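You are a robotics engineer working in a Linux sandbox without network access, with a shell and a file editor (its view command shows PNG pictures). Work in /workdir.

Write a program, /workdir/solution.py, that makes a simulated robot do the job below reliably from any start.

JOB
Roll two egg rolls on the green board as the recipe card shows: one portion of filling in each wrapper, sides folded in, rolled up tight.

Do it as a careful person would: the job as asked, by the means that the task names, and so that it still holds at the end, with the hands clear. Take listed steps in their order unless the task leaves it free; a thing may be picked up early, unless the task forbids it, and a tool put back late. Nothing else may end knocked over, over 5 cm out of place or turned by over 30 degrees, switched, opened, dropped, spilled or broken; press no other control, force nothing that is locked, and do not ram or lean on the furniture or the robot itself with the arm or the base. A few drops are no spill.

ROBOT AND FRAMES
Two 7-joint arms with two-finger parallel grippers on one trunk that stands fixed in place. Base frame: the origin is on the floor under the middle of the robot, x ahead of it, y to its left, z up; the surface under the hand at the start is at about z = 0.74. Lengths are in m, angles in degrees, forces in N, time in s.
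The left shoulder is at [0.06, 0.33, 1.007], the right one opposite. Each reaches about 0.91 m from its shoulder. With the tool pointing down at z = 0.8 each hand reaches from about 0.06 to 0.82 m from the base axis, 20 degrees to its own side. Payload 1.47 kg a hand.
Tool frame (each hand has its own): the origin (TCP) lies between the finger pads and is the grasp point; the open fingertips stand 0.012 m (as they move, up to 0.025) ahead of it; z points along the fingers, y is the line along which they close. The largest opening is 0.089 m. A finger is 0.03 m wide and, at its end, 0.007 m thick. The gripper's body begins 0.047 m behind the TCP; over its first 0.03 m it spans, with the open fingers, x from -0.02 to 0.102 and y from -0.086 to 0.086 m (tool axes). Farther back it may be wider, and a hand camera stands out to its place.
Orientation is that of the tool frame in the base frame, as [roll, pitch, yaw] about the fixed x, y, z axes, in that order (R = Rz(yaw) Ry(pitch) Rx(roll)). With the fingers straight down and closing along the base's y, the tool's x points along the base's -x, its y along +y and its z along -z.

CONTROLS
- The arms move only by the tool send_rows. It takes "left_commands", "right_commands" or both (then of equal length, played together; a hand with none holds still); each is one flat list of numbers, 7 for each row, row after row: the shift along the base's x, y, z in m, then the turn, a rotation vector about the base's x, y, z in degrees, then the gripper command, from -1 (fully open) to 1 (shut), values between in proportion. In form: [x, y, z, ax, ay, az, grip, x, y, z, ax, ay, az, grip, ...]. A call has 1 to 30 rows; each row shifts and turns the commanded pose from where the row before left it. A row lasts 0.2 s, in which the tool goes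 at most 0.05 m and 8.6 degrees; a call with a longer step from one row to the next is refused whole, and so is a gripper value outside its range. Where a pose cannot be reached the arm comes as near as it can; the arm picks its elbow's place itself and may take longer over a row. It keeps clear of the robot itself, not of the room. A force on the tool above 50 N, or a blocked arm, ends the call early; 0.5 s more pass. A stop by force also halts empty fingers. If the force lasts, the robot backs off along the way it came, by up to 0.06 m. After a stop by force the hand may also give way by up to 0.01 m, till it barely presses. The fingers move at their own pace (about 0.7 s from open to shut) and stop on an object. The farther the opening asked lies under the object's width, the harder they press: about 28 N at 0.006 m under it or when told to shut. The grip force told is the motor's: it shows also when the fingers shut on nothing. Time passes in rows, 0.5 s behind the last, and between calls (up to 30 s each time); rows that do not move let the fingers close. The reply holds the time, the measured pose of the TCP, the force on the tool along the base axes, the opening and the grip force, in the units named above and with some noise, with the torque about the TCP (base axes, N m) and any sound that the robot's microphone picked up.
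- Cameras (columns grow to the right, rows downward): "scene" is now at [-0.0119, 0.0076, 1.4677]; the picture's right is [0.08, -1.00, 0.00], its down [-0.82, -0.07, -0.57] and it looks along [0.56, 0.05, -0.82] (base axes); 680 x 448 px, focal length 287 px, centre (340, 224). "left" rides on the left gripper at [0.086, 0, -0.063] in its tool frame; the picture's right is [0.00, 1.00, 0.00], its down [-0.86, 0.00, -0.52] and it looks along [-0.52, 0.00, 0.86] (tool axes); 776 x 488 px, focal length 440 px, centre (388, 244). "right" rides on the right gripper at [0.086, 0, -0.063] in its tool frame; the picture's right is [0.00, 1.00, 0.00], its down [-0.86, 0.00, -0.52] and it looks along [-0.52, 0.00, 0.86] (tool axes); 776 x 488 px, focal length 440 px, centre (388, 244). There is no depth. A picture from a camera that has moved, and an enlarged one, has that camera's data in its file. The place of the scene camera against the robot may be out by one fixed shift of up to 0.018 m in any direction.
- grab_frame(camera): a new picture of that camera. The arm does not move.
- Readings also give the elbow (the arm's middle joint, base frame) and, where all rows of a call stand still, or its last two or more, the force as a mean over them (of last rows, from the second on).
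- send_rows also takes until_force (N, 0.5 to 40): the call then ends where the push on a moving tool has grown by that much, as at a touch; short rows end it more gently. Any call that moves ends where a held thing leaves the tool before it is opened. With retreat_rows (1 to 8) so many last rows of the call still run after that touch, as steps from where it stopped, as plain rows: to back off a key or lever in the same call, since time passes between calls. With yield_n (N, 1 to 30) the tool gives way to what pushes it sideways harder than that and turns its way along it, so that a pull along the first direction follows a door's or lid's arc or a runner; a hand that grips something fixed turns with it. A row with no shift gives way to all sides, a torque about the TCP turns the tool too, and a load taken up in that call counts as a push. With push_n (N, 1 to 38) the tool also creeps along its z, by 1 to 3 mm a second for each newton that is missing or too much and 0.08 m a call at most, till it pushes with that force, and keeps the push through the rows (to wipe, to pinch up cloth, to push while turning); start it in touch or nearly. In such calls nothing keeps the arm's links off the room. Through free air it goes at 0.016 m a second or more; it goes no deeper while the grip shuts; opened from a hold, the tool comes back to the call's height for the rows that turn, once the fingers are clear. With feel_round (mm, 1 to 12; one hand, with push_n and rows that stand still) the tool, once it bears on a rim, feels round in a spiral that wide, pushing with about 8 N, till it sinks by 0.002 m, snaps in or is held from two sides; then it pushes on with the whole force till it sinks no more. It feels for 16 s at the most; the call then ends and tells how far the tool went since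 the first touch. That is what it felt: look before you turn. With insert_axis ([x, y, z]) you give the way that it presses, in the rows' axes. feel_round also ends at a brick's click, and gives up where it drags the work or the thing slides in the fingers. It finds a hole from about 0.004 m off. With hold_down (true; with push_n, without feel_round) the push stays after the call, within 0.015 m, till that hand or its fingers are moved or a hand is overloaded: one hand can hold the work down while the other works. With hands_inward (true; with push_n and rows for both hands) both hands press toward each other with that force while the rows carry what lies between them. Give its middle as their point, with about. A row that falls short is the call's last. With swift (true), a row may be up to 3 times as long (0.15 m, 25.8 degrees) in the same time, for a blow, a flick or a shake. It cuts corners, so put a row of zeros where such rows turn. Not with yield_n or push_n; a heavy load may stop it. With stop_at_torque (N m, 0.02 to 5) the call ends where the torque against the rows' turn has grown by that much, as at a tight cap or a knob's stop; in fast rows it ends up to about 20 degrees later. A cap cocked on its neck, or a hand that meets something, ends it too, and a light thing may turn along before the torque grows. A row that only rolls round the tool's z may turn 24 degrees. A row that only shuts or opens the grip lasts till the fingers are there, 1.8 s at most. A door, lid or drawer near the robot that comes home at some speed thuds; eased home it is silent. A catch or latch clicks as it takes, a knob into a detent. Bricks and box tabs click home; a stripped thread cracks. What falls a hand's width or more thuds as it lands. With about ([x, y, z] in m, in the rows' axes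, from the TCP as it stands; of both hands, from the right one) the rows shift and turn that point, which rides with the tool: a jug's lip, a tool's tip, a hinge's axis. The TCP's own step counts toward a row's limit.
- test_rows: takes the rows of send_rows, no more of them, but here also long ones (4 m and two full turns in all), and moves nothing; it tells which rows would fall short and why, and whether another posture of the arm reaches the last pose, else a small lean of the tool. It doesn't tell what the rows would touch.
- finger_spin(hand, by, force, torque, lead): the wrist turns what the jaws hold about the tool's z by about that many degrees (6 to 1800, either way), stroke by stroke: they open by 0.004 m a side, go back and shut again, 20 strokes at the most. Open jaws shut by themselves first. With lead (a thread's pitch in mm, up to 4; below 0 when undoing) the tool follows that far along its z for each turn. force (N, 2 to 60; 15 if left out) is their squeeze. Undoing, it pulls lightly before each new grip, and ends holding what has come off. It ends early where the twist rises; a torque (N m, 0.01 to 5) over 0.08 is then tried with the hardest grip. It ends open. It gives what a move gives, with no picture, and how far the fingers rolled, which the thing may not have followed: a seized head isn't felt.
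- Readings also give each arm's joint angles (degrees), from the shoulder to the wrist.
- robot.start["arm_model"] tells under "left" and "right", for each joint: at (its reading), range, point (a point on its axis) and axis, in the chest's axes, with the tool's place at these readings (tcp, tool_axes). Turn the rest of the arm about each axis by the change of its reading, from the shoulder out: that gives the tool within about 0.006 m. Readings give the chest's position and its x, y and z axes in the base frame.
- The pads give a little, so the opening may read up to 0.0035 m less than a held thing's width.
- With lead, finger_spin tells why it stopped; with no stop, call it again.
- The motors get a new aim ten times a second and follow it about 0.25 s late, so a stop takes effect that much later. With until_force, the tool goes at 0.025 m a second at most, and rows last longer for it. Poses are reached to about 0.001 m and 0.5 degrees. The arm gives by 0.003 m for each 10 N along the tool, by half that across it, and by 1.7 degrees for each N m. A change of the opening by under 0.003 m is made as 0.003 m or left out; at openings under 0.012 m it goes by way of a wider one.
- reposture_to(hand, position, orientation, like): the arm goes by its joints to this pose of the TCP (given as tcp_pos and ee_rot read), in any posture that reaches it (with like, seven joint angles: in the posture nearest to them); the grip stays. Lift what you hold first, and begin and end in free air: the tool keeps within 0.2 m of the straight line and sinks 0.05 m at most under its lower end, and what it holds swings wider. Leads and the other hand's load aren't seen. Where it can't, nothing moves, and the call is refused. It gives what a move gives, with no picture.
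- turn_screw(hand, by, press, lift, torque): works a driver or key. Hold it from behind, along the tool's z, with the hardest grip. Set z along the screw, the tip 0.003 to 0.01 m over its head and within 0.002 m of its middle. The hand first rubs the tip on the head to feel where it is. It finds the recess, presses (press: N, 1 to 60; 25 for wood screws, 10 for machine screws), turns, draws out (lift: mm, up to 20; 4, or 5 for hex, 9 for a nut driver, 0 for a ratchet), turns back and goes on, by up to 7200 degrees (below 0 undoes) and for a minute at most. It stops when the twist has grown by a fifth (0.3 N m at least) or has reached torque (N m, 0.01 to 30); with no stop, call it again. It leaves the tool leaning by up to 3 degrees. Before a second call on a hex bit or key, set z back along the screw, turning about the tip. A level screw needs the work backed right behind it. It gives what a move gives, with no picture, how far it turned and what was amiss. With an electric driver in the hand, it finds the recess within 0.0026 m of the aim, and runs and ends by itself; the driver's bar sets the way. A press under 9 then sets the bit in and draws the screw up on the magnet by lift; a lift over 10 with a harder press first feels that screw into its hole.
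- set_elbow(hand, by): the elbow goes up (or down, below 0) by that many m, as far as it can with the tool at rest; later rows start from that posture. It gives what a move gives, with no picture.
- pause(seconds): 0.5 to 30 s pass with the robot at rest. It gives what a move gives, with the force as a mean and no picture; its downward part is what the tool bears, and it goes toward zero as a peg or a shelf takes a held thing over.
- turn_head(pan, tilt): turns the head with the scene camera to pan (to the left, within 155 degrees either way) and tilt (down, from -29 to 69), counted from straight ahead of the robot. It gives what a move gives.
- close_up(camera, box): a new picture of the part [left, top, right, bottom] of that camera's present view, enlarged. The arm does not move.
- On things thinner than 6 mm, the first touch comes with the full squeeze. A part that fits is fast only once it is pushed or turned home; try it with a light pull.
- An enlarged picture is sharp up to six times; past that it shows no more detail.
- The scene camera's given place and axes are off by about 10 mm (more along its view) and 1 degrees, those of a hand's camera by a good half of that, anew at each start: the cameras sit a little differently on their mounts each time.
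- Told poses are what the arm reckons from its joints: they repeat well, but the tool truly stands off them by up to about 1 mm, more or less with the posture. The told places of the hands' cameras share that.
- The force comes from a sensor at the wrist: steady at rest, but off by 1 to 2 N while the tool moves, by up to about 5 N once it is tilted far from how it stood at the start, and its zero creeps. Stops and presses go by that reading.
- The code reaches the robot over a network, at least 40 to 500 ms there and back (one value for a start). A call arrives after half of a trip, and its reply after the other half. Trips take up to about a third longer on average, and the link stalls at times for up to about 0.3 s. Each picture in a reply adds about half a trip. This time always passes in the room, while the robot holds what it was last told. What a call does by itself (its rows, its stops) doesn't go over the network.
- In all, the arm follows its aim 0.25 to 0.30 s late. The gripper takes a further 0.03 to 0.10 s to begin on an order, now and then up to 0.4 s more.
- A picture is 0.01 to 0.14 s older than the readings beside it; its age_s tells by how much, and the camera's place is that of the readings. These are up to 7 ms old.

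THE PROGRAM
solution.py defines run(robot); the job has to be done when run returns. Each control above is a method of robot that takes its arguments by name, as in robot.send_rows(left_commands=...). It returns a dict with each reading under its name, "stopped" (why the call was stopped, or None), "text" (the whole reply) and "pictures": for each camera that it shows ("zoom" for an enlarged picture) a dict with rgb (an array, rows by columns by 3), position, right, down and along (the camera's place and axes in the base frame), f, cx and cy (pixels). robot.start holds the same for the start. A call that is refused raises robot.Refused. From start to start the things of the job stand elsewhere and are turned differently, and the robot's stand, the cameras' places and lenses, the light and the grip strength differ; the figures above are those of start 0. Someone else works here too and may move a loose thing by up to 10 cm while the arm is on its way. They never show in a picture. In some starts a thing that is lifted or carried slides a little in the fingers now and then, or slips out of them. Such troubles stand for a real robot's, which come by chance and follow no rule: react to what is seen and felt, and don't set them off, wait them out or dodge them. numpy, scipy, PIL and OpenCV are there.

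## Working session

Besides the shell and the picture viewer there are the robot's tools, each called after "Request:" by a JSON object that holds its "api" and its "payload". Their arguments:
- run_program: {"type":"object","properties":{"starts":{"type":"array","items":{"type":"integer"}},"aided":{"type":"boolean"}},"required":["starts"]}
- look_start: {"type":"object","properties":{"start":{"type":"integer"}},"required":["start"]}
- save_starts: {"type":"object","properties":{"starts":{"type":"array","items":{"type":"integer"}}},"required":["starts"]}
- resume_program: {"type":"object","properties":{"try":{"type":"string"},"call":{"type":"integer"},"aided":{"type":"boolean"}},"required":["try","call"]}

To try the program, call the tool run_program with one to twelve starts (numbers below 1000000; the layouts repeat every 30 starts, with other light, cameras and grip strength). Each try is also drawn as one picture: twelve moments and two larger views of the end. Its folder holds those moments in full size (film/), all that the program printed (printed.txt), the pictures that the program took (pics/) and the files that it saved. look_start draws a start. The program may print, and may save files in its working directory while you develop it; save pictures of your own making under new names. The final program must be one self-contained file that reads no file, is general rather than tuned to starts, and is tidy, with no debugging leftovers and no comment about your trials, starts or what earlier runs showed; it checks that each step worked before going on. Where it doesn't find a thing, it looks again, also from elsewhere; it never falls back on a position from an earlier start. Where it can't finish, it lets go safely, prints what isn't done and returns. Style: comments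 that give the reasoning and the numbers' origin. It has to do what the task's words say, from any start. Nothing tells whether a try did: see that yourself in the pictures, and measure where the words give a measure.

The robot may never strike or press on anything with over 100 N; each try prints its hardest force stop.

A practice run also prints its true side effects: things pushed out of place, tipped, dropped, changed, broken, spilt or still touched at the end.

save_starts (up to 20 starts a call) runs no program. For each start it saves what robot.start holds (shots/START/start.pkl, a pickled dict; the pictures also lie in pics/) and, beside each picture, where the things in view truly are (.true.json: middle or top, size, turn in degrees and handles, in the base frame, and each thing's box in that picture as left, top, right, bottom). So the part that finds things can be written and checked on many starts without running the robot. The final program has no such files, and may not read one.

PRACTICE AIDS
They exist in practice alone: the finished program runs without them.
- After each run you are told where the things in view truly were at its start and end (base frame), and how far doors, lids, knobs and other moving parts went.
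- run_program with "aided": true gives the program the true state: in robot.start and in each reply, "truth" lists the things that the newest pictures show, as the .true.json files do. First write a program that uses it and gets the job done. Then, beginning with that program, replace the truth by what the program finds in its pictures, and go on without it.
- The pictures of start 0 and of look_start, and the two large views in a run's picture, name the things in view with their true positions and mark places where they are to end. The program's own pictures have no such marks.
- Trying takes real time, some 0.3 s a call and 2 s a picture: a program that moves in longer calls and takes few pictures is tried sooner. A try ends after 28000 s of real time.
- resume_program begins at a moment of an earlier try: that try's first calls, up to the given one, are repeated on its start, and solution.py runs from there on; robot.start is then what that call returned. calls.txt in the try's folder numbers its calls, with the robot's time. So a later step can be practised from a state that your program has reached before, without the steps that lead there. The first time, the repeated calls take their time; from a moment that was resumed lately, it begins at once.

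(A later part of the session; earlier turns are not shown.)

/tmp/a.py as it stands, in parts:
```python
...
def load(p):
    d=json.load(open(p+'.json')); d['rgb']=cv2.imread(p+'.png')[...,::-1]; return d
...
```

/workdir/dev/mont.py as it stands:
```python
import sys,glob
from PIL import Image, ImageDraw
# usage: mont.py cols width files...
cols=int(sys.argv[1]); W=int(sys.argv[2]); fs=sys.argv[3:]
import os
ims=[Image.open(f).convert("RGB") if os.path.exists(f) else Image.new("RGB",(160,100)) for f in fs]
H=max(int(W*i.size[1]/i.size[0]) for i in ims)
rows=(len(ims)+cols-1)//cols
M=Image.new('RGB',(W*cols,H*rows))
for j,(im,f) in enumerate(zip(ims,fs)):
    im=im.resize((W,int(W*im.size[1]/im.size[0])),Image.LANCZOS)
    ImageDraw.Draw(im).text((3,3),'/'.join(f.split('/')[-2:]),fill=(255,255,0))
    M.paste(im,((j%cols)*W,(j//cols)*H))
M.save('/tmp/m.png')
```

```bash
cd /workdir/dev2; sed -n 420,770p main.py
```

```text
                    frames = [plan.rectangle(sheet)[0] for sheet in sheets]
                    frames = [Frame(f.origin, nearest_turn(f.yaw, board.yaw, 90)) for f in frames]
                    self.board = board
                    self.sheets = sorted(frames, key=lambda f: board.local(f.origin)[1])
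                    return
        raise GiveUp('the green board with two wrappers is not in sight')

    def feel_level(self, hand, frame):
        angles = (frame.yaw, 0, 0)
        hand.travel(tcp_for(frame.at(u=-0.05, z=0.03), angles, 0.04), angles, 0.04)
        if not hand.touch(0.05, 2):
            raise GiveUp('no board under the wrapper')
        self.z = hand.tip[2] - SHEET_THICK
        for place in [self.board] + self.sheets:
            place.origin[2] = self.z
        self.felt = True

    def look_flat(self, hand, frame, yaw=None):
        yaw = frame.yaw if yaw is None else yaw
        return hand.look(Frame(frame.origin, yaw).at(u=0.06, z=0.3), (yaw, -15, 0))

    def calibrate(self, hand, index):
        """Find how the hand's camera sits, from three views of one wrapper."""
        self.use(hand)
        if not self.felt:
            self.feel_level(hand, self.sheets[index])
        for _ in range(3):
            guess = self.sheets[index]
            way = guess.origin - hand.shoulder
            bearing = np.degrees(np.arctan2(way[1], way[0]))
            views = [self.look_flat(hand, guess, bearing + turn) for turn in (-75, 0, 75)]
            found = [sheet_outline(view, guess) for view in views]
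            if all(found):
                frame, mount, miss = fit_square([view.picture for view in views], [f[1] for f in found],
                                                found[1][0], None, True)
                if miss < 0.0012:
                    hand.mount = mount
                    self.note('calibrated', hand=hand, frame=frame, miss=miss)
                    self.sheets[index] = frame
                    return
            self.find_board()
        raise GiveUp(f'the {hand.side} camera does not make out a wrapper')

    def measure_sheet(self, hand, index):
        """Look at a flat wrapper; returns the view."""
        self.use(hand)
        for _ in range(3):
            view = self.look_flat(hand, self.sheets[index])
            found = sheet_outline(view, self.sheets[index])
            if found:
                frame, _, miss = fit_square([view.picture], [found[1]], found[0], hand.mount, False)
                if miss < 0.002:
                    self.sheets[index] = frame
                    self.note('sheet', frame=frame, miss=miss)
                    return view
            self.find_board()
        raise GiveUp('a wrapper does not lie flat and in sight')

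    def note(self, what, **things):
        pass

    # -- step 1

    def filling_level(self, point):
        """Height of what a filling lies on: a wrapper, or the dish's floor, 5 mm over the table."""
        on_board = (np.abs(self.board.local(point)) < BOARD_HALF).all()
        return self.z + SHEET_THICK if on_board else self.z - BOARD_THICK + 0.005

    def loose_filling(self, taken):
        """A filling that is none of those already in place, the nearest to the board first."""
        for plan in self.overviews():
            found = [f for f in plan.fillings()
                     if all(np.linalg.norm((f.origin - t)[:2]) > 0.05 for t in taken)
                     and any(hand.reaches(f.origin) for hand in self.hands)]
            if found:
                return min(found, key=lambda f: np.linalg.norm(f.origin - self.board.origin))
        raise GiveUp('no filling in sight')

    def grip_angles(self, hand, frame):
        return (nearest_turn(frame.yaw + 90, -60 * hand.sign, 180), 0, 0)

    def pick(self, hand, filling, shallow):
        self.use(hand)
        for _ in range(3):
            level = self.filling_level(filling.origin)
            above = np.r_[filling.origin[:2], level + 0.11]
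            hand.travel(above, self.grip_angles(hand, filling))
            middle = Frame(np.r_[above[:2], level + FILLING[2] / 2], filling.yaw)
            found = Plan(hand.look(), middle, (0.16, 0.16)).fillings()
            if not found:
                return False
            filling = min(found, key=lambda f: np.linalg.norm(f.origin - middle.origin))
            self.note('filling', frame=filling)
            if np.linalg.norm(filling.origin - middle.origin) < 0.03:
                break
        else:
            return False
        angles = self.grip_angles(hand, filling)
        hand.move(tcp_for(filling.at(z=0.025), angles, 0.048), angles, 0.048)
        if hand.touch(hand.tip[2] - level - (0.0095 if shallow else 0.004), 1.5):
            if hand.tip[2] > level + 0.012:
                return False
            hand.move(hand.pos + 0.002 * UP)
        hand.send([(np.zeros(3), np.zeros(3), opening) for opening in (0.0358, 0.0327, 0.0296, 0.0265)])
        if hand.read('grasp_force') < 0.5:
            hand.send([(np.zeros(3), np.zeros(3), opening) for opening in (0.0317, 0.0286, 0.0255)])
        self.note('grip', hand=hand)
        return True

    def carry(self, hand, filling, goal, shallow):
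        if self.pick(hand, filling, shallow):
            over_floor = hand.tip[2] - self.filling_level(hand.tip)
            angles = self.grip_angles(hand, goal)
            down = tcp_for(goal.at(z=SHEET_THICK + over_floor + 0.0005), angles, hand.opening)
            high = down[2] + 0.032
            if (hand.move(np.r_[hand.pos[:2], high], step=0.015, holding=True)
                    and hand.move(np.r_[down[:2], high], angles, step=0.025, holding=True)):
                hand.move(down, step=0.008, holding=True)
            hand.move(opening=0.045, rows=3, ramp=True)
        hand.move(hand.pos + 0.06 * UP, step=0.02)

    def fill(self, index, taken):
        """Lay one filling across the wrapper near its front; returns its place."""
        viewer = self.hands[1 - index]
        for attempt in range(12):
            view = self.measure_sheet(viewer, index)
            sheet = self.sheets[index]
            goal = sheet.moved(u=self.front_gap(index) - SHEET / 2)
            plan = Plan(view, sheet.moved(z=SHEET_THICK + FILLING[2] / 2), (0.2, 0.2))
            lying = [f for f in plan.fillings() if np.abs(sheet.local(f.origin)).max() < SHEET / 2 + 0.02]
            if lying:
                filling = min(lying, key=lambda f: np.linalg.norm(f.origin - goal.origin))
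                off, skew = goal.local(filling.origin), nearest_turn(filling.yaw - goal.yaw, 0, 180)
                self.note('placed', frame=filling, off=off, skew=skew)
                if abs(off[0]) < 0.003 and abs(off[1]) < 0.004 and abs(skew) < 3.5:
                    return filling
            else:
                filling = self.loose_filling(taken)
            able = [hand for hand in (viewer, self.hands[index]) if hand.reaches(filling.origin)]
            hand = next((hand for hand in able if hand.reaches(goal.origin)), None)
            if hand is None:
                # Only the other hand reaches the wrapper: set the filling down where both do.
                hand, goal = able[0], goal.moved(v=able[0].sign * SHEET_PITCH)
            self.carry(hand, filling, goal, not lying and attempt % 3 == 2)
        raise GiveUp('the filling would not stay in its place')

    def front_gap(self, index):
        return FRONT_GAP

    # -- step 2

    def pinch_and_fold(self, hand, edge, side):
        """Fold in the side (1 left, -1 right) whose edge is at the frame's origin."""
        out = side * edge.v
        inside, opening, tilt = 0.022, 0.034, 2
        angles = np.array([edge.yaw, 0, -side * tilt])
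        hand.travel(tcp_for(edge.at(v=side * (opening / 2 - inside), z=0.008), angles, opening), angles, opening)
        hand.touch(0.012, 2)
        hand.press(4, rows=2)
        hand.press(4, -out * (opening - 0.008) / 2, rows=4, opening=0.008)
        hand.press(4, rows=1, opening=0.0)
        self.note('pinch', hand=hand)
        if hand.read('width') > 0.0015:
            start = hand.tip
            across = SHEET / 2 - 0.016 + (start - edge.origin) @ out
            arc = []
            for k in np.arange(1, 11) / 10:
                sweep = 0.8 * np.pi * k
                tip = start - out * across * (1 - np.cos(sweep)) / (1 - np.cos(0.8 * np.pi)) + UP * 0.035 * np.sin(sweep)
                leaning = angles + [0, 0, side * 25 * k]
                arc.append((tcp_for(tip, leaning, 0.01), leaning, 0.0))
            hand.send(hand.steps_through(arc))
            hand.angles = arc[-1][1]
        hand.move(opening=0.016, rows=2)
        hand.move(hand.pos - 0.04 * hand.rot[:, 2], step=0.014)

    def open_edge(self, view, sheet, side):
        """Frame of the wrapper as its side's edge now lies, or None if that side is folded."""
        plan = Plan(view, sheet.moved(z=SHEET_THICK), (0.2, 0.2))
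        mask = plan.dough()
        if mask is None:
            raise GiveUp('the wrapper is out of sight')
        u, v = plan.metres(np.argwhere(mask)).T
        stations = np.arange(-0.07, 0.071, 0.01)
        edge = np.array([side * np.max(side * v[np.abs(u - a) < 0.003], initial=0) for a in stations])
        self.note('edge', side=side, edge=edge[::2].round(3))
        if np.median(side * edge) < 0.085:
            return None
        turn = slope(stations, edge)
        strip = side * (v - np.median(edge)) > -0.03
        ahead = (u[strip].min() + u[strip].max()) / 2
        return sheet.moved(ahead, np.median(edge) - side * SHEET / 2, np.degrees(np.arctan(turn)))

    def fold_sides(self, hand, index, filling):
        sheet = self.sheets[index]
        along = sheet.local(filling.origin)[0]
        view = self.look_flat(self.use(hand), sheet)
        for side in (-1, 1):
            for attempt in range(4):
                found = self.open_edge(view, sheet, side)
                if found is None:
                    break
                if attempt == 3:
                    raise GiveUp('a side would not stay folded in')
                sheet = found
                self.pinch_and_fold(hand, sheet.moved(along + 0.04, side * SHEET / 2), side)
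                view = self.look_flat(hand, sheet)
        packet = self.packet_in(view, sheet.moved(u=-SHEET / 2), SHEET)
        angles = (packet.frame.yaw, 0, 0)
        for u in (0.185, 0.143, 0.1):
            tail = packet.frame.at(u, packet.tail_off * u / SHEET, 0.012)
            while not hand.reaches(tail):
                tail = tail - 0.01 * packet.frame.u
            hand.travel(tcp_for(tail, angles, 0.085), angles, 0.085, safe_z=self.z + 0.075)
            hand.touch(0.014, 3)
            hand.press(8)
        return packet

    def packet_in(self, view, guess, length):
        packet = Packet(view, guess, length)
        if packet.frame is None:
            raise GiveUp('the wrapper is out of sight')
        self.note('packet', packet=packet)
        return packet

    # -- steps 3 and 4

    def look_packet(self, hand, packet, pitch=-50):
        frame = packet.frame
        if pitch > -45:
            view = self.look_flat(hand, frame.moved(u=packet.length / 2))
        else:
            view = hand.look(frame.at(u=0.015, z=0.25), (frame.yaw, pitch, 0))
        return self.packet_in(view, frame, packet.length)

    def drag(self, hand, packet, goal):
        """Slide the packet by its tail till its frame is goal."""
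        frame = packet.frame
        hold = min(0.1, packet.length - 0.012)
        angles = (frame.yaw, 0, 0)
        hand.travel(tcp_for(frame.at(hold, 0, 0.02), angles, 0.065), angles, 0.065)
        hand.touch(0.02, 2)
        hand.press(3)
        shift, turn = goal.at(hold) - frame.at(hold), goal.yaw - frame.yaw
        hand.press(3, shift, turn, rows=int(max(np.linalg.norm(shift) / 0.005, abs(turn) / 1.5)) + 1)
        hand.move(hand.pos + 0.03 * UP, step=0.008)
        packet.frame = goal

    def lane(self, index, packet):
        """Where the packet has to lie for a hand to roll it: that hand and the frame."""
        frame = packet.frame
        hand = self.hand_for(frame)
        end = frame.moved(u=packet.length)
        lack = 0.21 - self.beside(hand, frame)
        if lack > 0.01:
            shift = np.clip(hand.sign * self.board.local(end.origin)[1] - 0.04, 0, lack)
            lever = -end.local(hand.shoulder)[0]
            end = end.moved(v=-hand.sign * shift, turn=hand.sign * np.degrees(np.arcsin((lack - shift) / lever)))
        return hand, end.moved(u=-packet.length)

    def stroke(self, hand, frame, start, advance, noses, force, opening, height, pace=0.0018):
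        """Roll the packet on by advance under the fingers' sides."""
        def pose(t):
            nose = np.radians(noses[0] + (noses[1] - noses[0]) * t)
            behind_tip = advance * t - ROLL_RADIUS * nose
            tip = frame.at(start + advance * t + ROLL_RADIUS * np.sin(nose) + behind_tip * np.cos(nose), 0,
                           height + ROLL_RADIUS * (np.cos(nose) - 1) - behind_tip * np.sin(nose))
            angles = np.array([frame.yaw, np.degrees(nose) - 90, 0])
            return tcp_for(tip, angles, opening, -FINGER_HALF), angles, opening

        parts = 6
        rows = int(np.ceil(advance / parts / pace))
        poses = [pose(t) for t in np.linspace(0, 1, parts * rows + 1)]
        steps = hand.steps_through(poses[1:], poses[0])
        angles = poses[0][1]
        hand.travel(tcp_for(frame.at(start, 0, 0.065), angles, WIDEST, -FINGER_HALF), angles, safe_z=self.z + 0.085)
        hand.move(rows=4)
        free = hand.read('contact_force'), hand.read('torque')
        hand.move(poses[0][0], opening=opening, rows=5, ramp=True)
        hand.touch(height - 0.015, 2.5)
        push = force + free[0][2]
        hand.press(push)
        for part in range(parts):
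            self.note('stroke', hand=hand, frame=frame, free=free)
            hand.push_through(steps[part * rows:(part + 1) * rows], push)
        hand.angles = poses[-1][1]
        self.note('stroke', hand=hand, frame=frame, free=free)
        hand.move(hand.pos + 0.016 * UP, step=0.002)

    def roll_up(self, index, packet):
        hand, goal = self.lane(index, packet)
        self.use(hand)
        if np.linalg.norm(goal.origin - packet.frame.origin) > 0.008:
            self.drag(hand, packet, goal)
        for _ in range(7):
            packet = self.look_packet(hand, packet)
            if packet.length < 0.064:
                return packet
            far = self.board.local(packet.frame.at(packet.length))[0]
            if packet.length < 0.175 and far > 0.075:
                near = self.board.local(packet.frame.origin)[0]
                self.drag(hand, packet, packet.frame.moved(u=-min(far - 0.05, near + 0.11)))
                packet = self.look_packet(hand, packet)
            self.next_stroke(hand, packet)
        raise GiveUp('the roll would not close')

    def next_stroke(self, hand, packet):
        if packet.length > 0.175:
            core = np.mean(np.percentile(packet.pink[:, 0], [5, 95])) if packet.pink is not None else packet.length - SHEET + FRONT_GAP
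            self.stroke(hand, packet.frame, core + 0.003, 0.068, (12, 12), 9, 0.06, 0.036)
            packet.frame, packet.length = packet.frame.moved(u=0.06), packet.length - 0.06
        else:
            core = 0.027
            advance = min(0.078, packet.length - core + 0.004)
            self.stroke(hand, packet.frame, core, advance, (15, 15), 9, 0.065, 0.046)
            packet.frame, packet.length = packet.frame.moved(u=advance - 0.02), packet.length - advance + 0.02

    def work(self):
        self.find_board()
        self.calibrate(self.hands[0], 1)
        self.calibrate(self.hands[1], 0)
        self.board = Frame((self.sheets[0].origin + self.sheets[1].origin) / 2, self.sheets[0].yaw)
        left = self.fill(1, [])
        right = self.fill(0, [left.origin])
        for index, filling in enumerate((right, left)):
            try:
                packet = self.fold_sides(self.nearest_hand(self.sheets[index]), index, filling)
                self.roll_up(index, packet)
            except GiveUp as trouble:
                print(f'Not done: the {("right", "left")[index]} roll: {trouble}')

    def clear(self):
        for hand in self.hands:
            try:
                hand.park()
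            except GiveUp as trouble:
                print(f'Not done: moving clear: {trouble}')


def run(robot):
    cook = Cook(robot)
    try:
        cook.work()
    except GiveUp as trouble:
        print(f'Not done: {trouble}')
    cook.clear()
```

```bash
cd /workdir/dev2; cat devlayer.py x_a.py an.py; cat ../dev/kin.py; ls /workdir /workdir/dev; nproc
```

```text
# ======================================================== dev layer (logging only)
import pickle, time, traceback
LOG = open('log.txt', 'a')
def log(*a): print(*a, file=LOG, flush=True)
def r3(x, n=3): return np.round(np.array(x, float), n).tolist()

class Spy:
    def __init__(s, robot): s.r = robot; s.start = robot.start; s.Refused = robot.Refused; s.truth = None; s.n = 0; s.pic = None
    def __getattr__(s, name):
        def call(**kw):
            r = getattr(s.r, name)(**kw); s.n += 1
            if name in ('grab_frame', 'close_up'):
                s.truth = r.get('truth'); s.pic = list(r['pictures'].values())[0]
            if name == 'send_rows':
                h = 'left' if 'left_commands' in kw else 'right'
                log('   .%d t=%s %s n=%d %s p=%s F=%s w=%s g=%s %s %s' % (s.n, r['time'], h[0], len(kw[h + '_commands']) // 7, 'P' if 'push_n' in kw else 'U' if 'until_force' in kw else '-', r[h + '_tcp_pos'], r[h + '_contact_force'], r[h + '_width'], r[h + '_grasp_force'], (r['stopped'] or '')[:60], r.get('sound') or ''))
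            return r
        return call

class DevCook(Cook):
    count = 0; tag = 'x'; watch = True
    def near(s, name, p):
        ts = [t for t in (s.robot.truth or []) if name in t['name'] and np.linalg.norm((np.array(t['centre']) - p)[:2]) < 0.13]
        return min(ts, key=lambda t: np.linalg.norm(np.array(t['centre']) - p), default=None)
    def keep(s, name):
        cv2.imwrite(name + '.jpg', np.ascontiguousarray(np.array(s.robot.pic['rgb'], np.uint8)[..., ::-1]))
    def note(s, what, **k):
        out = ''
        f = k.get('frame')
        if what in ('calibrated', 'sheet'):
            t = s.near('wrapper', f.origin); out = 'miss %.4f z %.4f' % (k['miss'], s.z)
            if t: out += ' err %s' % r3(f.local(np.array(t['own_corners']).mean(0)), 4)
            if what == 'calibrated': out += ' mount %s' % r3(k['hand'].mount, 4)
        elif what in ('filling', 'placed'):
            t = s.near('pork', f.origin)
            if t: out = 'err %s yawerr %.1f tilt %s' % (r3(f.local(np.array(t['centre'])), 4), nearest_turn(t['yaw'] + 90 - f.yaw, 0, 180), t['tilt'])
            if what == 'placed': out += ' off %s skew %.1f' % (r3(k['off'], 4), k['skew'])
        elif what in ('grip', 'pinch'): out = 'w %s g %s' % (k['hand'].read('width'), k['hand'].read('grasp_force'))
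        elif what == 'packet':
            p = k['packet']; s.count += 1; name = '%s%02d' % (s.tag, s.count); s.keep(name)
            out = '%s at %s yaw %.1f L %.3f W %.3f tail %.3f' % (name, r3(s.board.local(p.frame.origin)), p.frame.yaw, p.length, p.width, p.tail_off)
            if p.pink is not None: out += ' pink %s n%d' % (r3(np.percentile(p.pink[:, 0], [5, 95])), len(p.pink))
            t = s.near('pork', p.frame.origin); w = s.near('wrapper', p.frame.at(p.length / 2))
            if t: out += ' | core %s skew %.0f tilt %s' % (r3(p.frame.local(np.array(t['centre']))), nearest_turn(t['yaw'] + 90 - p.frame.yaw, 0, 180), t['tilt'])
            if w: out += ' | far %s top %.3f open %s' % (r3(p.frame.local(np.array(w['own_corners'])[2:].mean(0))), w['top_z'] - s.z, w['lies_open'])
        elif what == 'stroke':
            h = k['hand']; F = h.read('contact_force') - k['free'][0]; T = h.read('torque') - k['free'][1]
            x = -(T @ f.v + 0.008 * (F @ f.u)) / max(F[2], 1)
            out = 'tcp %.3f z %.4f F %.1f %.1f %.1f contact %.3f (%.3f) side %.3f' % (f.local(h.pos)[0], h.pos[2] - s.z, F @ f.u, F @ f.v, F[2], f.local(h.pos)[0] + x, x, T @ f.u / max(F[2], 1))
            if s.watch:
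                s.robot.grab_frame(camera=h.side)
                t = s.near('pork', h.pos); w = s.near('wrapper', h.pos)
                if t: out += ' | core %.3f z %.3f tilt %s skew %.0f' % (f.local(np.array(t['centre']))[0], t['centre'][2] - s.z, t['tilt'], nearest_turn(t['yaw'] + 90 - f.yaw, 0, 180))
                if w: out += ' far %.3f' % f.local(np.array(w['own_corners'])[2:].mean(0))[0]
        else: out = ' '.join('%s=%s' % kv for kv in k.items())
        log(what, '#%d' % s.robot.n, out)
    def fold_sides(s, hand, index, filling):
        s.tag = 'RL'[index]; s.count = 0; log('==', s.tag, hand.side)
        return super().fold_sides(hand, index, filling)

def run(robot):
    cook = COOK(Spy(robot))
    try:
        cook.work()
    except GiveUp as trouble:
        print(f'Not done: {trouble}')
    except Exception:
        print(traceback.format_exc())
    cook.clear()
COOK = DevCook
class X(DevCook):
    def __init__(s, robot):
        super().__init__(robot)
        rng = np.random.default_rng(int(np.array(robot.start['pictures']['scene']['rgb']).sum()) + 1)
        opts = dict(gap=[.032, .036], n1=[(12, 12), (28, 10)], f1=[7, 10], w1=[.055, .065], n2=[(15, 15), (32, 14)], f2=[7, 10], ex=[.010, .018], pace=[.0018, .0011])
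        flips = {k: rng.integers(2) for k in opts}
        s.P = [{k: v[(flips[k] + i) % 2] for k, v in opts.items()} for i in range(2)]
    def front_gap(s, index): return s.P[index]['gap']
    def roll_up(s, index, packet):
        s.p = s.P[index]; s.strokes = 0; log('PARAMS', s.p)
        return super().roll_up(index, packet)
    def next_stroke(s, hand, packet):
        p = s.p; s.strokes += 1
        if s.strokes > 4: raise GiveUp('stroke limit')
        if packet.length > 0.175:
            core = packet.length - SHEET + p['gap'] + .004
            log('STROKE flip %.3f' % core)
            s.stroke(hand, packet.frame, core, 0.068, p['n1'], p['f1'], p['w1'], 0.036, p['pace'])
            packet.frame, packet.length = packet.frame.moved(u=0.05), packet.length - 0.05
        else:
            core = 0.027
            advance = min(0.076, packet.length - core + p['ex'])
            log('STROKE on %.3f' % advance)
            s.stroke(hand, packet.frame, core, advance, p['n2'], p['f2'], 0.065, 0.046, p['pace'])
            packet.frame, packet.length = packet.frame.moved(u=advance - 0.035), packet.length - advance + 0.035
COOK = X
import sys,re,glob
for d in sorted(glob.glob('/workdir/runs/%s_*'%sys.argv[1]),key=lambda x:int(x.split('start')[1])):
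    if len(sys.argv)>2 and d.split('start')[1] not in sys.argv[2:]: continue
    cur=[]
    def flush():
        if cur: print('     z',' '.join('%2.0f'%(c[0]*1000) for c in cur),'|mu',' '.join('%3.0f'%(c[1]*100) for c in cur),'|core',' '.join('%3.0f'%(c[2]*1000) for c in cur),'|tilt',' '.join('%3s'%c[3] for c in cur)); cur.clear()
    for l in open(d+'/log.txt'):
        if l.startswith('stroke'):
            m=re.search(r'z (\S+) F (\S+) (\S+) (\S+)',l); k=re.search(r'core (\S+) z \S+ tilt (\S+)',l)
            cur.append((float(m[1]),float(m[2])/max(1,float(m[4])),float(k[1]) if k else float('nan'),k[2] if k else '?'))
            continue
        if l.startswith('   .'): continue
        flush()
        if l.startswith('=='): print(d.split('_')[-1],l.strip(),end=' ')
        if l.startswith('PARAMS'): print(re.sub(r"[':,{}]",'',l[7:]).strip())
        if l.startswith('packet') and not re.search(r' [RL]01 ',l):
            m=re.search(r'(\w\d\d) at .* L (\S+) W (\S+)',l); k=re.search(r'core \[(\S+), (\S+)\] skew (\S+) tilt (\S+)',l); w=re.search(r'far \[(\S+), .* top (\S+)',l)
            print('  ',m[1],'L',m[2],'W',m[3],('f-c %.3f skew %s tilt %s'%(float(w[1])-float(k[1]),k[3],k[4]) if k and w else ''),'top',w[2] if w else '')
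    flush()
import numpy as np,pickle
from scipy.spatial.transform import Rotation as Rot
from scipy.optimize import least_squares
S=pickle.load(open('/workdir/shots/7/start.pkl','rb')); AM=S['arm_model']; CH=np.array([0,0,1.007])
def fk(h,q):
    m=AM[h]; R=np.eye(3); t=np.zeros(3); P=[]
    for i in range(7):
        p=np.array(m['point'][i]); a=np.array(m['axis'][i]); a=a/np.linalg.norm(a)
        P.append(R@p+t+CH)
        Ri=Rot.from_rotvec(a*np.radians(q[i]-m['at'][i])).as_matrix()
        t=t+R@(p-Ri@p); R=R@Ri
    return np.array(P),R@np.array(m['tcp'])+t+CH,R@np.array(m['tool_axes']).T
def ik(h,p,R,q0,q2=None):
    lo,hi=np.array(AM[h]['range']).T
    def f(q):
        P,t,Rt=fk(h,q); r=list((t-p)*100)+list(Rot.from_matrix(Rt@R.T).as_rotvec()*20)
        return r+list((q-q0)*1e-4)
    s=least_squares(f,np.clip(q0,lo+1,hi-1),bounds=(lo,hi)); return s.x,np.linalg.norm(s.fun[:6])
/workdir:
dev
dev2
pics
runs
shots
solution.py
start0

/workdir/dev:
e1.py
e10.py
e11.py
e12.py
e13.py
e14.py
e15.py
e16.py
e17.py
e18.py
e19.py
e2.py
e20.py
e21.py
e22.py
e3.py
e4.py
e5.py
e6.py
e7.py
e8.py
e9.py
kin.py
lib.py
mk.sh
mont.py
steps.py
trk.sh
2
```

```bash
cd /workdir; ls runs | tail -15; ls runs/032_start3 runs/032_start3/film; python3 dev/mont.py 2 680 start0/pics/000_scene.png start0/pics/000_left.png; python3 - <<'E'
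import pickle
S=pickle.load(open('/workdir/shots/7/start.pkl','rb'))
for h in ('left','right'):
    m=S['arm_model'][h]
    for k,v in m.items(): print(h,k,v)
E
```

```text
031_start0
031_start37
031_start7
032_start0
032_start1
032_start10
032_start11
032_start2
032_start3
032_start4
032_start5
032_start6
032_start7
032_start8
032_start9
runs/032_start3:
L01.jpg
L02.jpg
L03.jpg
L04.jpg
R01.jpg
R02.jpg
R03.jpg
R04.jpg
R05.jpg
R06.jpg
calls.txt
film
film.png
log.txt
pics
printed.txt
solution.py

runs/032_start3/film:
00_0s.png
01_29s.png
02_53s.png
03_83s.png
04_122s.png
05_177s.png
06_206s.png
07_290s.png
08_408s.png
09_533s.png
10_591s.png
11_659s.png
left at [39.25, -15.92, -14.61, 121.87, -4.07, 73.56, -153.47]
left range [[-175.0, 175.0], [-116.0, 118.0], [-175.0, 175.0], [-3.0, 181.0], [-175.0, 175.0], [-95.0, 178.0], [-175.0, 175.0]]
left point [[0.06, 0.33, 0.0], [0.06, 0.33, 0.0], [-0.0022, 0.3808, 0.2818], [0.044, 0.3602, 0.2957], [0.3605, 0.2097, 0.2731], [0.3605, 0.2097, 0.2731], [0.4286, 0.1759, 0.1762]]
left axis [[0.0, 0.0, -1.0], [0.6326, 0.7744, 0.0], [0.2124, -0.1735, -0.9616], [0.4243, 0.9029, -0.0692], [-0.8597, 0.4257, 0.2824], [0.4434, 0.8963, -0.0012], [-0.0001, 0.0013, 1.0]]
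left slides [False, False, False, False, False, False, False]
left tcp [0.4286, 0.1757, 0.0264]
left tool_axes [[-1.0, -0.0036, -0.0001], [-0.0035, 1.0, -0.0013], [0.0001, -0.0013, -1.0]]
right at [89.61, -33.73, -65.25, 116.07, -30.72, 81.0, -146.11]
right range [[-175.0, 175.0], [-116.0, 118.0], [-175.0, 175.0], [-3.0, 181.0], [-175.0, 175.0], [-95.0, 178.0], [-175.0, 175.0]]
right point [[0.06, -0.33, 0.0], [0.06, -0.33, 0.0], [0.0589, -0.4927, 0.2437], [0.1067, -0.4747, 0.2559], [0.4181, -0.3129, 0.2681], [0.4181, -0.3129, 0.2681], [0.4812, -0.2705, 0.171]]
right axis [[0.0, 0.0, 1.0], [-1.0, 0.0067, 0.0], [-0.0037, -0.5553, 0.8316], [-0.4136, 0.758, 0.5043], [0.8195, 0.5513, -0.1566], [-0.5582, 0.8297, -0.0003], [0.0, -0.0003, -1.0]]
right slides [False, False, False, False, False, False, False]
right tcp [0.4812, -0.2706, 0.0213]
right tool_axes [[-1.0, -0.0007, 0.0], [-0.0007, 1.0, -0.0003], [0.0, -0.0003, -1.0]]
```

View /tmp/m.png

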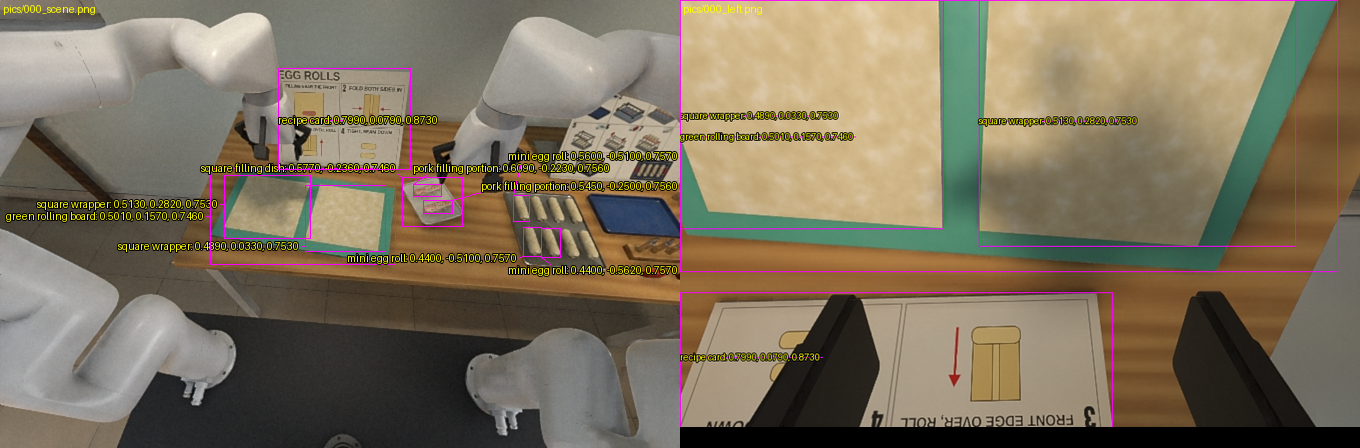

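View /workdir/runs/032_start3/film.png

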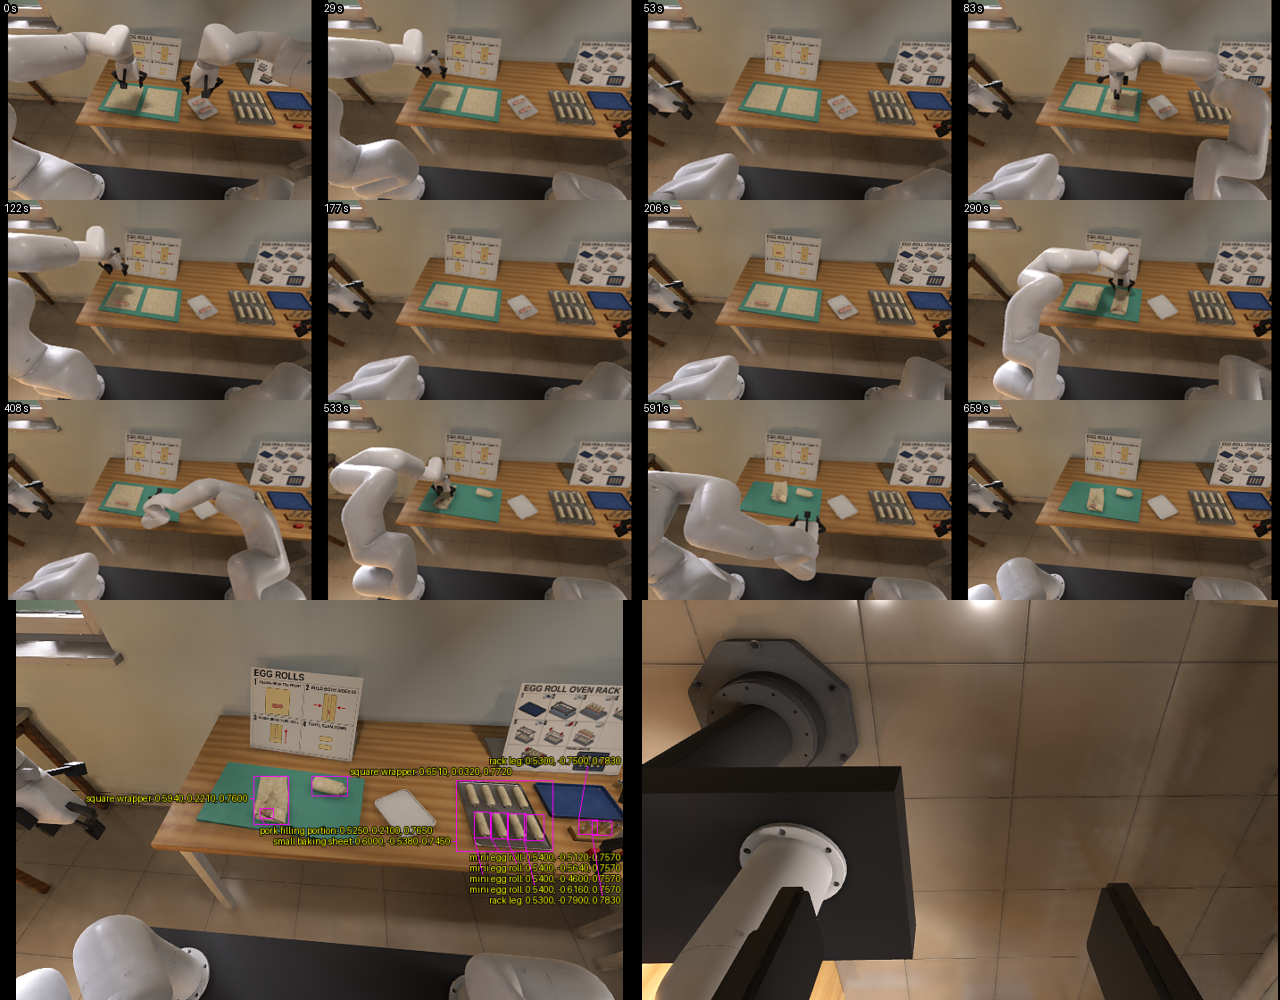

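```bash
cd /workdir/dev2; python3 an.py 032 3 0 2 5; cat ../runs/032_start3/printed.txt; python3 ../dev/mont.py 3 450 ../runs/032_start3/R0[1-6].jpg
```

```text
start0 == R left gap 0.032 n1 (28 10) f1 10 w1 0.065 n2 (32 14) f2 7 ex 0.018 pace 0.0018
   R02 L 0.210 W 0.104 f-c 0.178 skew -1 tilt 0 top 0.057
     z 47 43 34 32 34 38 39 |mu -13  -9 -16 -20 -16  -4   2 |core  31  41  42  52  62  73  84 |tilt   1  31  32  69 103 143 180
   R03 L 0.156 W 0.133 f-c 0.125 skew -4 tilt 175 top 0.034
   R04 L 0.156 W 0.134 f-c 0.126 skew -4 tilt 175 top 0.034
     z 52 46 33 28 32 33 36 |mu   6 -14  -4 -35 -18 -15 -46 |core  28  38  37  44  56  67  89 |tilt 177 148 151 137 100  66  63
   R05 L 0.126 W 0.129 f-c 0.093 skew -2 tilt 90 top 0.043
   R06 L 0.127 W 0.129 f-c 0.094 skew -1 tilt 93 top 0.043
     z 55 51 44 40 35 39 43 |mu  -8  29  10  -6 -23 -22  -5 |core  30  42  54  64  71  83  95 |tilt  92  55  17  16  35  68 103
   R07 L 0.116 W 0.130 f-c 0.096 skew 5 tilt 145 top 0.044
     z 45 35 26 27 29 31 33 |mu  12  -5 -40 -42 -37 -46 -43 |core  16  18  23  46  71  96 122 |tilt 147 143 143 143 146 147 147
   R08 L 0.108 W 0.126 f-c 0.099 skew -6 tilt 170 top 0.041
   R09 L 0.132 W 0.126 f-c 0.099 skew -6 tilt 171 top 0.041
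start0 == L left gap 0.036 n1 (12 12) f1 7 w1 0.055 n2 (15 15) f2 10 ex 0.01 pace 0.0011
   L02 L 0.212 W 0.104 f-c 0.177 skew -1 tilt 1 top 0.054
     z 44 43 41 41 40 40 38 |mu  -3 -23 -29  -5  -0  -5 -19 |core  35  46  51  60  70  82  93 |tilt   1  34  49  85 120 155 173
   L03 L 0.150 W 0.122 f-c 0.125 skew -1 tilt 169 top 0.034
   L04 L 0.150 W 0.122 f-c 0.124 skew -0 tilt 169 top 0.034
     z 49 45 45 46 39 37 36 |mu  17 -10 -16   2  23  -4 -33 |core  26  38  49  62  75  87  94 |tilt 173 147 116  80  43   6  11
   L05 L 0.084 W 0.120 f-c 0.061 skew -0 tilt 19 top 0.036
     z 51 48 46 44 43 43 43 |mu  14 -22 -31 -36 -43 -38 -45 |core  25  35  41  51  70  93 115 |tilt  15  14  28  29  31  30  31
   L06 L 0.085 W 0.122 f-c 0.061 skew -1 tilt 47 top 0.038
   L07 L 0.083 W 0.121 f-c 0.061 skew -1 tilt 48 top 0.039
     z 53 48 47 43 43 45 44 |mu  24   0 -13 -14 -31 -12  14 |core  25  34  44  48  58  71  83 |tilt  44  11  20  28  47  74 102
   L08 L 0.050 W 0.124 f-c 0.011 skew 1 tilt 64 top 0.046
start2 == R left gap 0.032 n1 (28 10) f1 10 w1 0.055 n2 (32 14) f2 10 ex 0.01 pace 0.0018
   R02 L 0.212 W 0.104 f-c 0.177 skew -2 tilt 0 top 0.055
     z 48 44 35 32 34 38 40 |mu  -9 -17 -13  -9 -12 -11 -23 |core  31  40  40  51  63  74  84 |tilt   4  32  32  75 117 154 171
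   R03 L 0.158 W 0.136 f-c 0.124 skew -3 tilt 165 top 0.046
   R04 L 0.158 W 0.136 f-c 0.124 skew -3 tilt 165 top 0.046
     z 53 49 42 39 34 38 39 |mu -12   9  -7  10  10 -12 -29 |core  31  43  49  62  73  85  96 |tilt 163 123 108  70  37   2  38
   R05 L 0.088 W 0.142 f-c 0.061 skew -1 tilt 26 top 0.040
     z 56 50 46 42 38 40 43 |mu  21   9  10  14  19 -17   1 |core  24  33  44  56  66  78  91 |tilt  29  55  86 115 149 176 153
   R06 L 0.055 W 0.137 f-c -0.008 skew -1 tilt 160 top 0.040
start2 == L left gap 0.036 n1 (12 12) f1 7 w1 0.065 n2 (15 15) f2 7 ex 0.018 pace 0.0011
   L02 L 0.210 W 0.104 f-c 0.177 skew 0 tilt 29 top 0.058
     z 45 45 45 45 41 36 39 |mu  -8   2 -11   6  28 -32 -41 |core  35  46  56  67  78  90 107 |tilt  31  65  97 135 168 166 151
   L03 L 0.147 W 0.114 f-c 0.123 skew -1 tilt 174 top 0.044
   L04 L 0.148 W 0.115 f-c 0.123 skew -1 tilt 172 top 0.046
     z 49 46 46 47 42 41 39 |mu  18  -9 -21  -6   3  -2 -35 |core  24  36  49  61  72  85  96 |tilt 176 146 114  83  52  18   9
   L05 L 0.086 W 0.120 f-c 0.064 skew -0 tilt 41 top 0.042
     z 35 34 34 33 34 34 33 |mu  44 -38 -42 -35 -40 -37 -40 |core -24  -4  21  45  70  93 119 |tilt 180 173 173 173 173 173 173
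   L06 L 0.076 W 0.120 f-c 0.102 skew -1 tilt 178 top 0.035
   L07 L 0.132 W 0.121 f-c 0.104 skew -1 tilt 177 top 0.035
     z 48 48 48 48 42 40 42 |mu   5 -29 -24  -3  13 -15 -16 |core  26  37  48  60  72  84  97 |tilt 180 148 123  92  61  29   2
   L08 L 0.074 W 0.119 f-c 0.051 skew 1 tilt 65 top 0.044
   L09 L 0.074 W 0.119 f-c 0.051 skew -0 tilt 65 top 0.044
start3 == R left gap 0.032 n1 (12 12) f1 7 w1 0.065 n2 (15 15) f2 7 ex 0.01 pace 0.0011
   R02 L 0.211 W 0.104 f-c 0.176 skew -3 tilt 0 top 0.055
     z 43 42 39 40 38 38 37 |mu -15 -24 -26  -5 -11  -5 -21 |core  33  43  47  57  67  80  91 |tilt   1  36  46  82 125 160 166
   R03 L 0.153 W 0.127 f-c 0.122 skew 4 tilt 177 top 0.034
   R04 L 0.153 W 0.127 f-c 0.123 skew 4 tilt 177 top 0.034
     z 47 46 45 44 41 38 38 |mu  15 -13 -10 -11  15  -6 -24 |core  29  40  53  66  77  88  99 |tilt 179 143 109  71  31   4  34
   R05 L 0.086 W 0.134 f-c 0.060 skew 1 tilt 4 top 0.036
     z 51 49 49 50 47 42 40 |mu   5 -22 -26 -21   9  -0  12 |core  24  34  44  55  68  80  93 |tilt   6  36  62  85 115 142 172
   R06 L 0.056 W 0.122 f-c -0.005 skew -2 tilt 154 top 0.040
start3 == L left gap 0.036 n1 (28 10) f1 10 w1 0.055 n2 (32 14) f2 10 ex 0.018 pace 0.0018
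   L02 L 0.212 W 0.105 f-c 0.172 skew -5 tilt 1 top 0.057
     z 47 43 36 28 33 35 38 |mu -14 -17 -18 -34 -41 -43 -33 |core  35  45  47  47  62  84 105 |tilt   2  34  36  38  61  61  63
   L03 L 0.166 W 0.118 f-c 0.156 skew 14 tilt 17 top 0.044
   L04 L 0.178 W 0.120 f-c 0.155 skew 16 tilt 5 top 0.046
     z 37 37 37 37 37 38 38 |mu -24 -50 -10 -20   0 -10 -20 |core  28  28  28  28  28  29  29 |tilt   2   1   1   1   1   1   2
start5 == R left gap 0.032 n1 (12 12) f1 10 w1 0.055 n2 (32 14) f2 10 ex 0.018 pace 0.0018
   R02 L 0.210 W 0.104 f-c 0.179 skew -3 tilt 30 top 0.057
     z 46 47 46 43 41 39 43 |mu -20  -0  -8 -11  -0 -41 -20 |core  30  42  53  58  70  82  95 |tilt  32  67  97 144 173 146 116
   R03 L 0.155 W 0.116 f-c 0.132 skew -2 tilt 177 top 0.040
   R04 L 0.154 W 0.116 f-c 0.132 skew -3 tilt 177 top 0.041
     z 50 44 41 32 28 31 35 |mu  16  -6  -4 -70 -30 -44 -44 |core  20  31  44  26  37  61  87 |tilt 173 139 103 178 146 147 149
   R05 L 0.150 W 0.117 f-c 0.121 skew 2 tilt 170 top 0.034
   R06 L 0.150 W 0.117 f-c 0.121 skew 2 tilt 172 top 0.034
     z 51 46 40 27 26 29 34 |mu  -9  -7  -5  22 -35 -43 -45 |core  28  38  47  27  38  61  87 |tilt 172 139 116 161 162 163 166
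   R07 L 0.146 W 0.118 f-c 0.115 skew 3 tilt 176 top 0.035
   R08 L 0.146 W 0.118 f-c 0.116 skew 3 tilt 176 top 0.035
     z 51 47 42 29 28 31 34 |mu  -1  -6  -7  -0 -10 -40 -35 |core  29  40  50  33  45  61  87 |tilt 178 145 118 162 157 142 145
   R09 L 0.139 W 0.123 f-c 0.104 skew 2 tilt 179 top 0.038
   R10 L 0.141 W 0.124 f-c 0.104 skew 2 tilt 179 top 0.038
start5 == L left gap 0.036 n1 (28 10) f1 7 w1 0.065 n2 (15 15) f2 7 ex 0.01 pace 0.0011
   L02 L 0.212 W 0.104 f-c 0.176 skew -4 tilt 1 top 0.053
     z 47 42 34 29 32 34 37 |mu  -4 -16 -37 -27 -46 -43 -67 |core  34  43  44  50  69  90 110 |tilt   1  31  32  47  53  51  52
   L03 L 0.175 W 0.112 f-c 0.169 skew 2 tilt 1 top 0.045
   L04 L 0.208 W 0.110 f-c 0.170 skew -3 tilt 0 top 0.044
     z 48 44 35 35 30 32 37 |mu  -3  -2 -25 -11 -46 -56 -44 |core  34  42  43  53  62  81  98 |tilt   1  26  26  58  20  19  27
   L05 L 0.203 W 0.116 f-c 0.169 skew -3 tilt 28 top 0.050
     z 48 43 38 38 30 36 39 |mu  -2  -7 -30 -10 -22 -42 -42 |core  30  37  44  52  41  50  73 |tilt  23   1  27  51   7  30  28
   L06 L 0.160 W 0.136 f-c 0.154 skew 12 tilt 32 top 0.040
   L07 L 0.165 W 0.137 f-c 0.154 skew 13 tilt 32 top 0.040
     z 43 44 44 42 40 36 34 |mu  -7 -12 -15 -11  -2   4 -28 |core  26  35  44  57  71  84  96 |tilt  28  17  45  76 110 148 177
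   L08 L 0.128 W 0.146 f-c 0.093 skew 1 tilt 143 top 0.039
   L09 L 0.128 W 0.148 f-c 0.094 skew 1 tilt 142 top 0.039
Not done: the left roll: the left arm does not reach [0.498 0.218 0.807]
```

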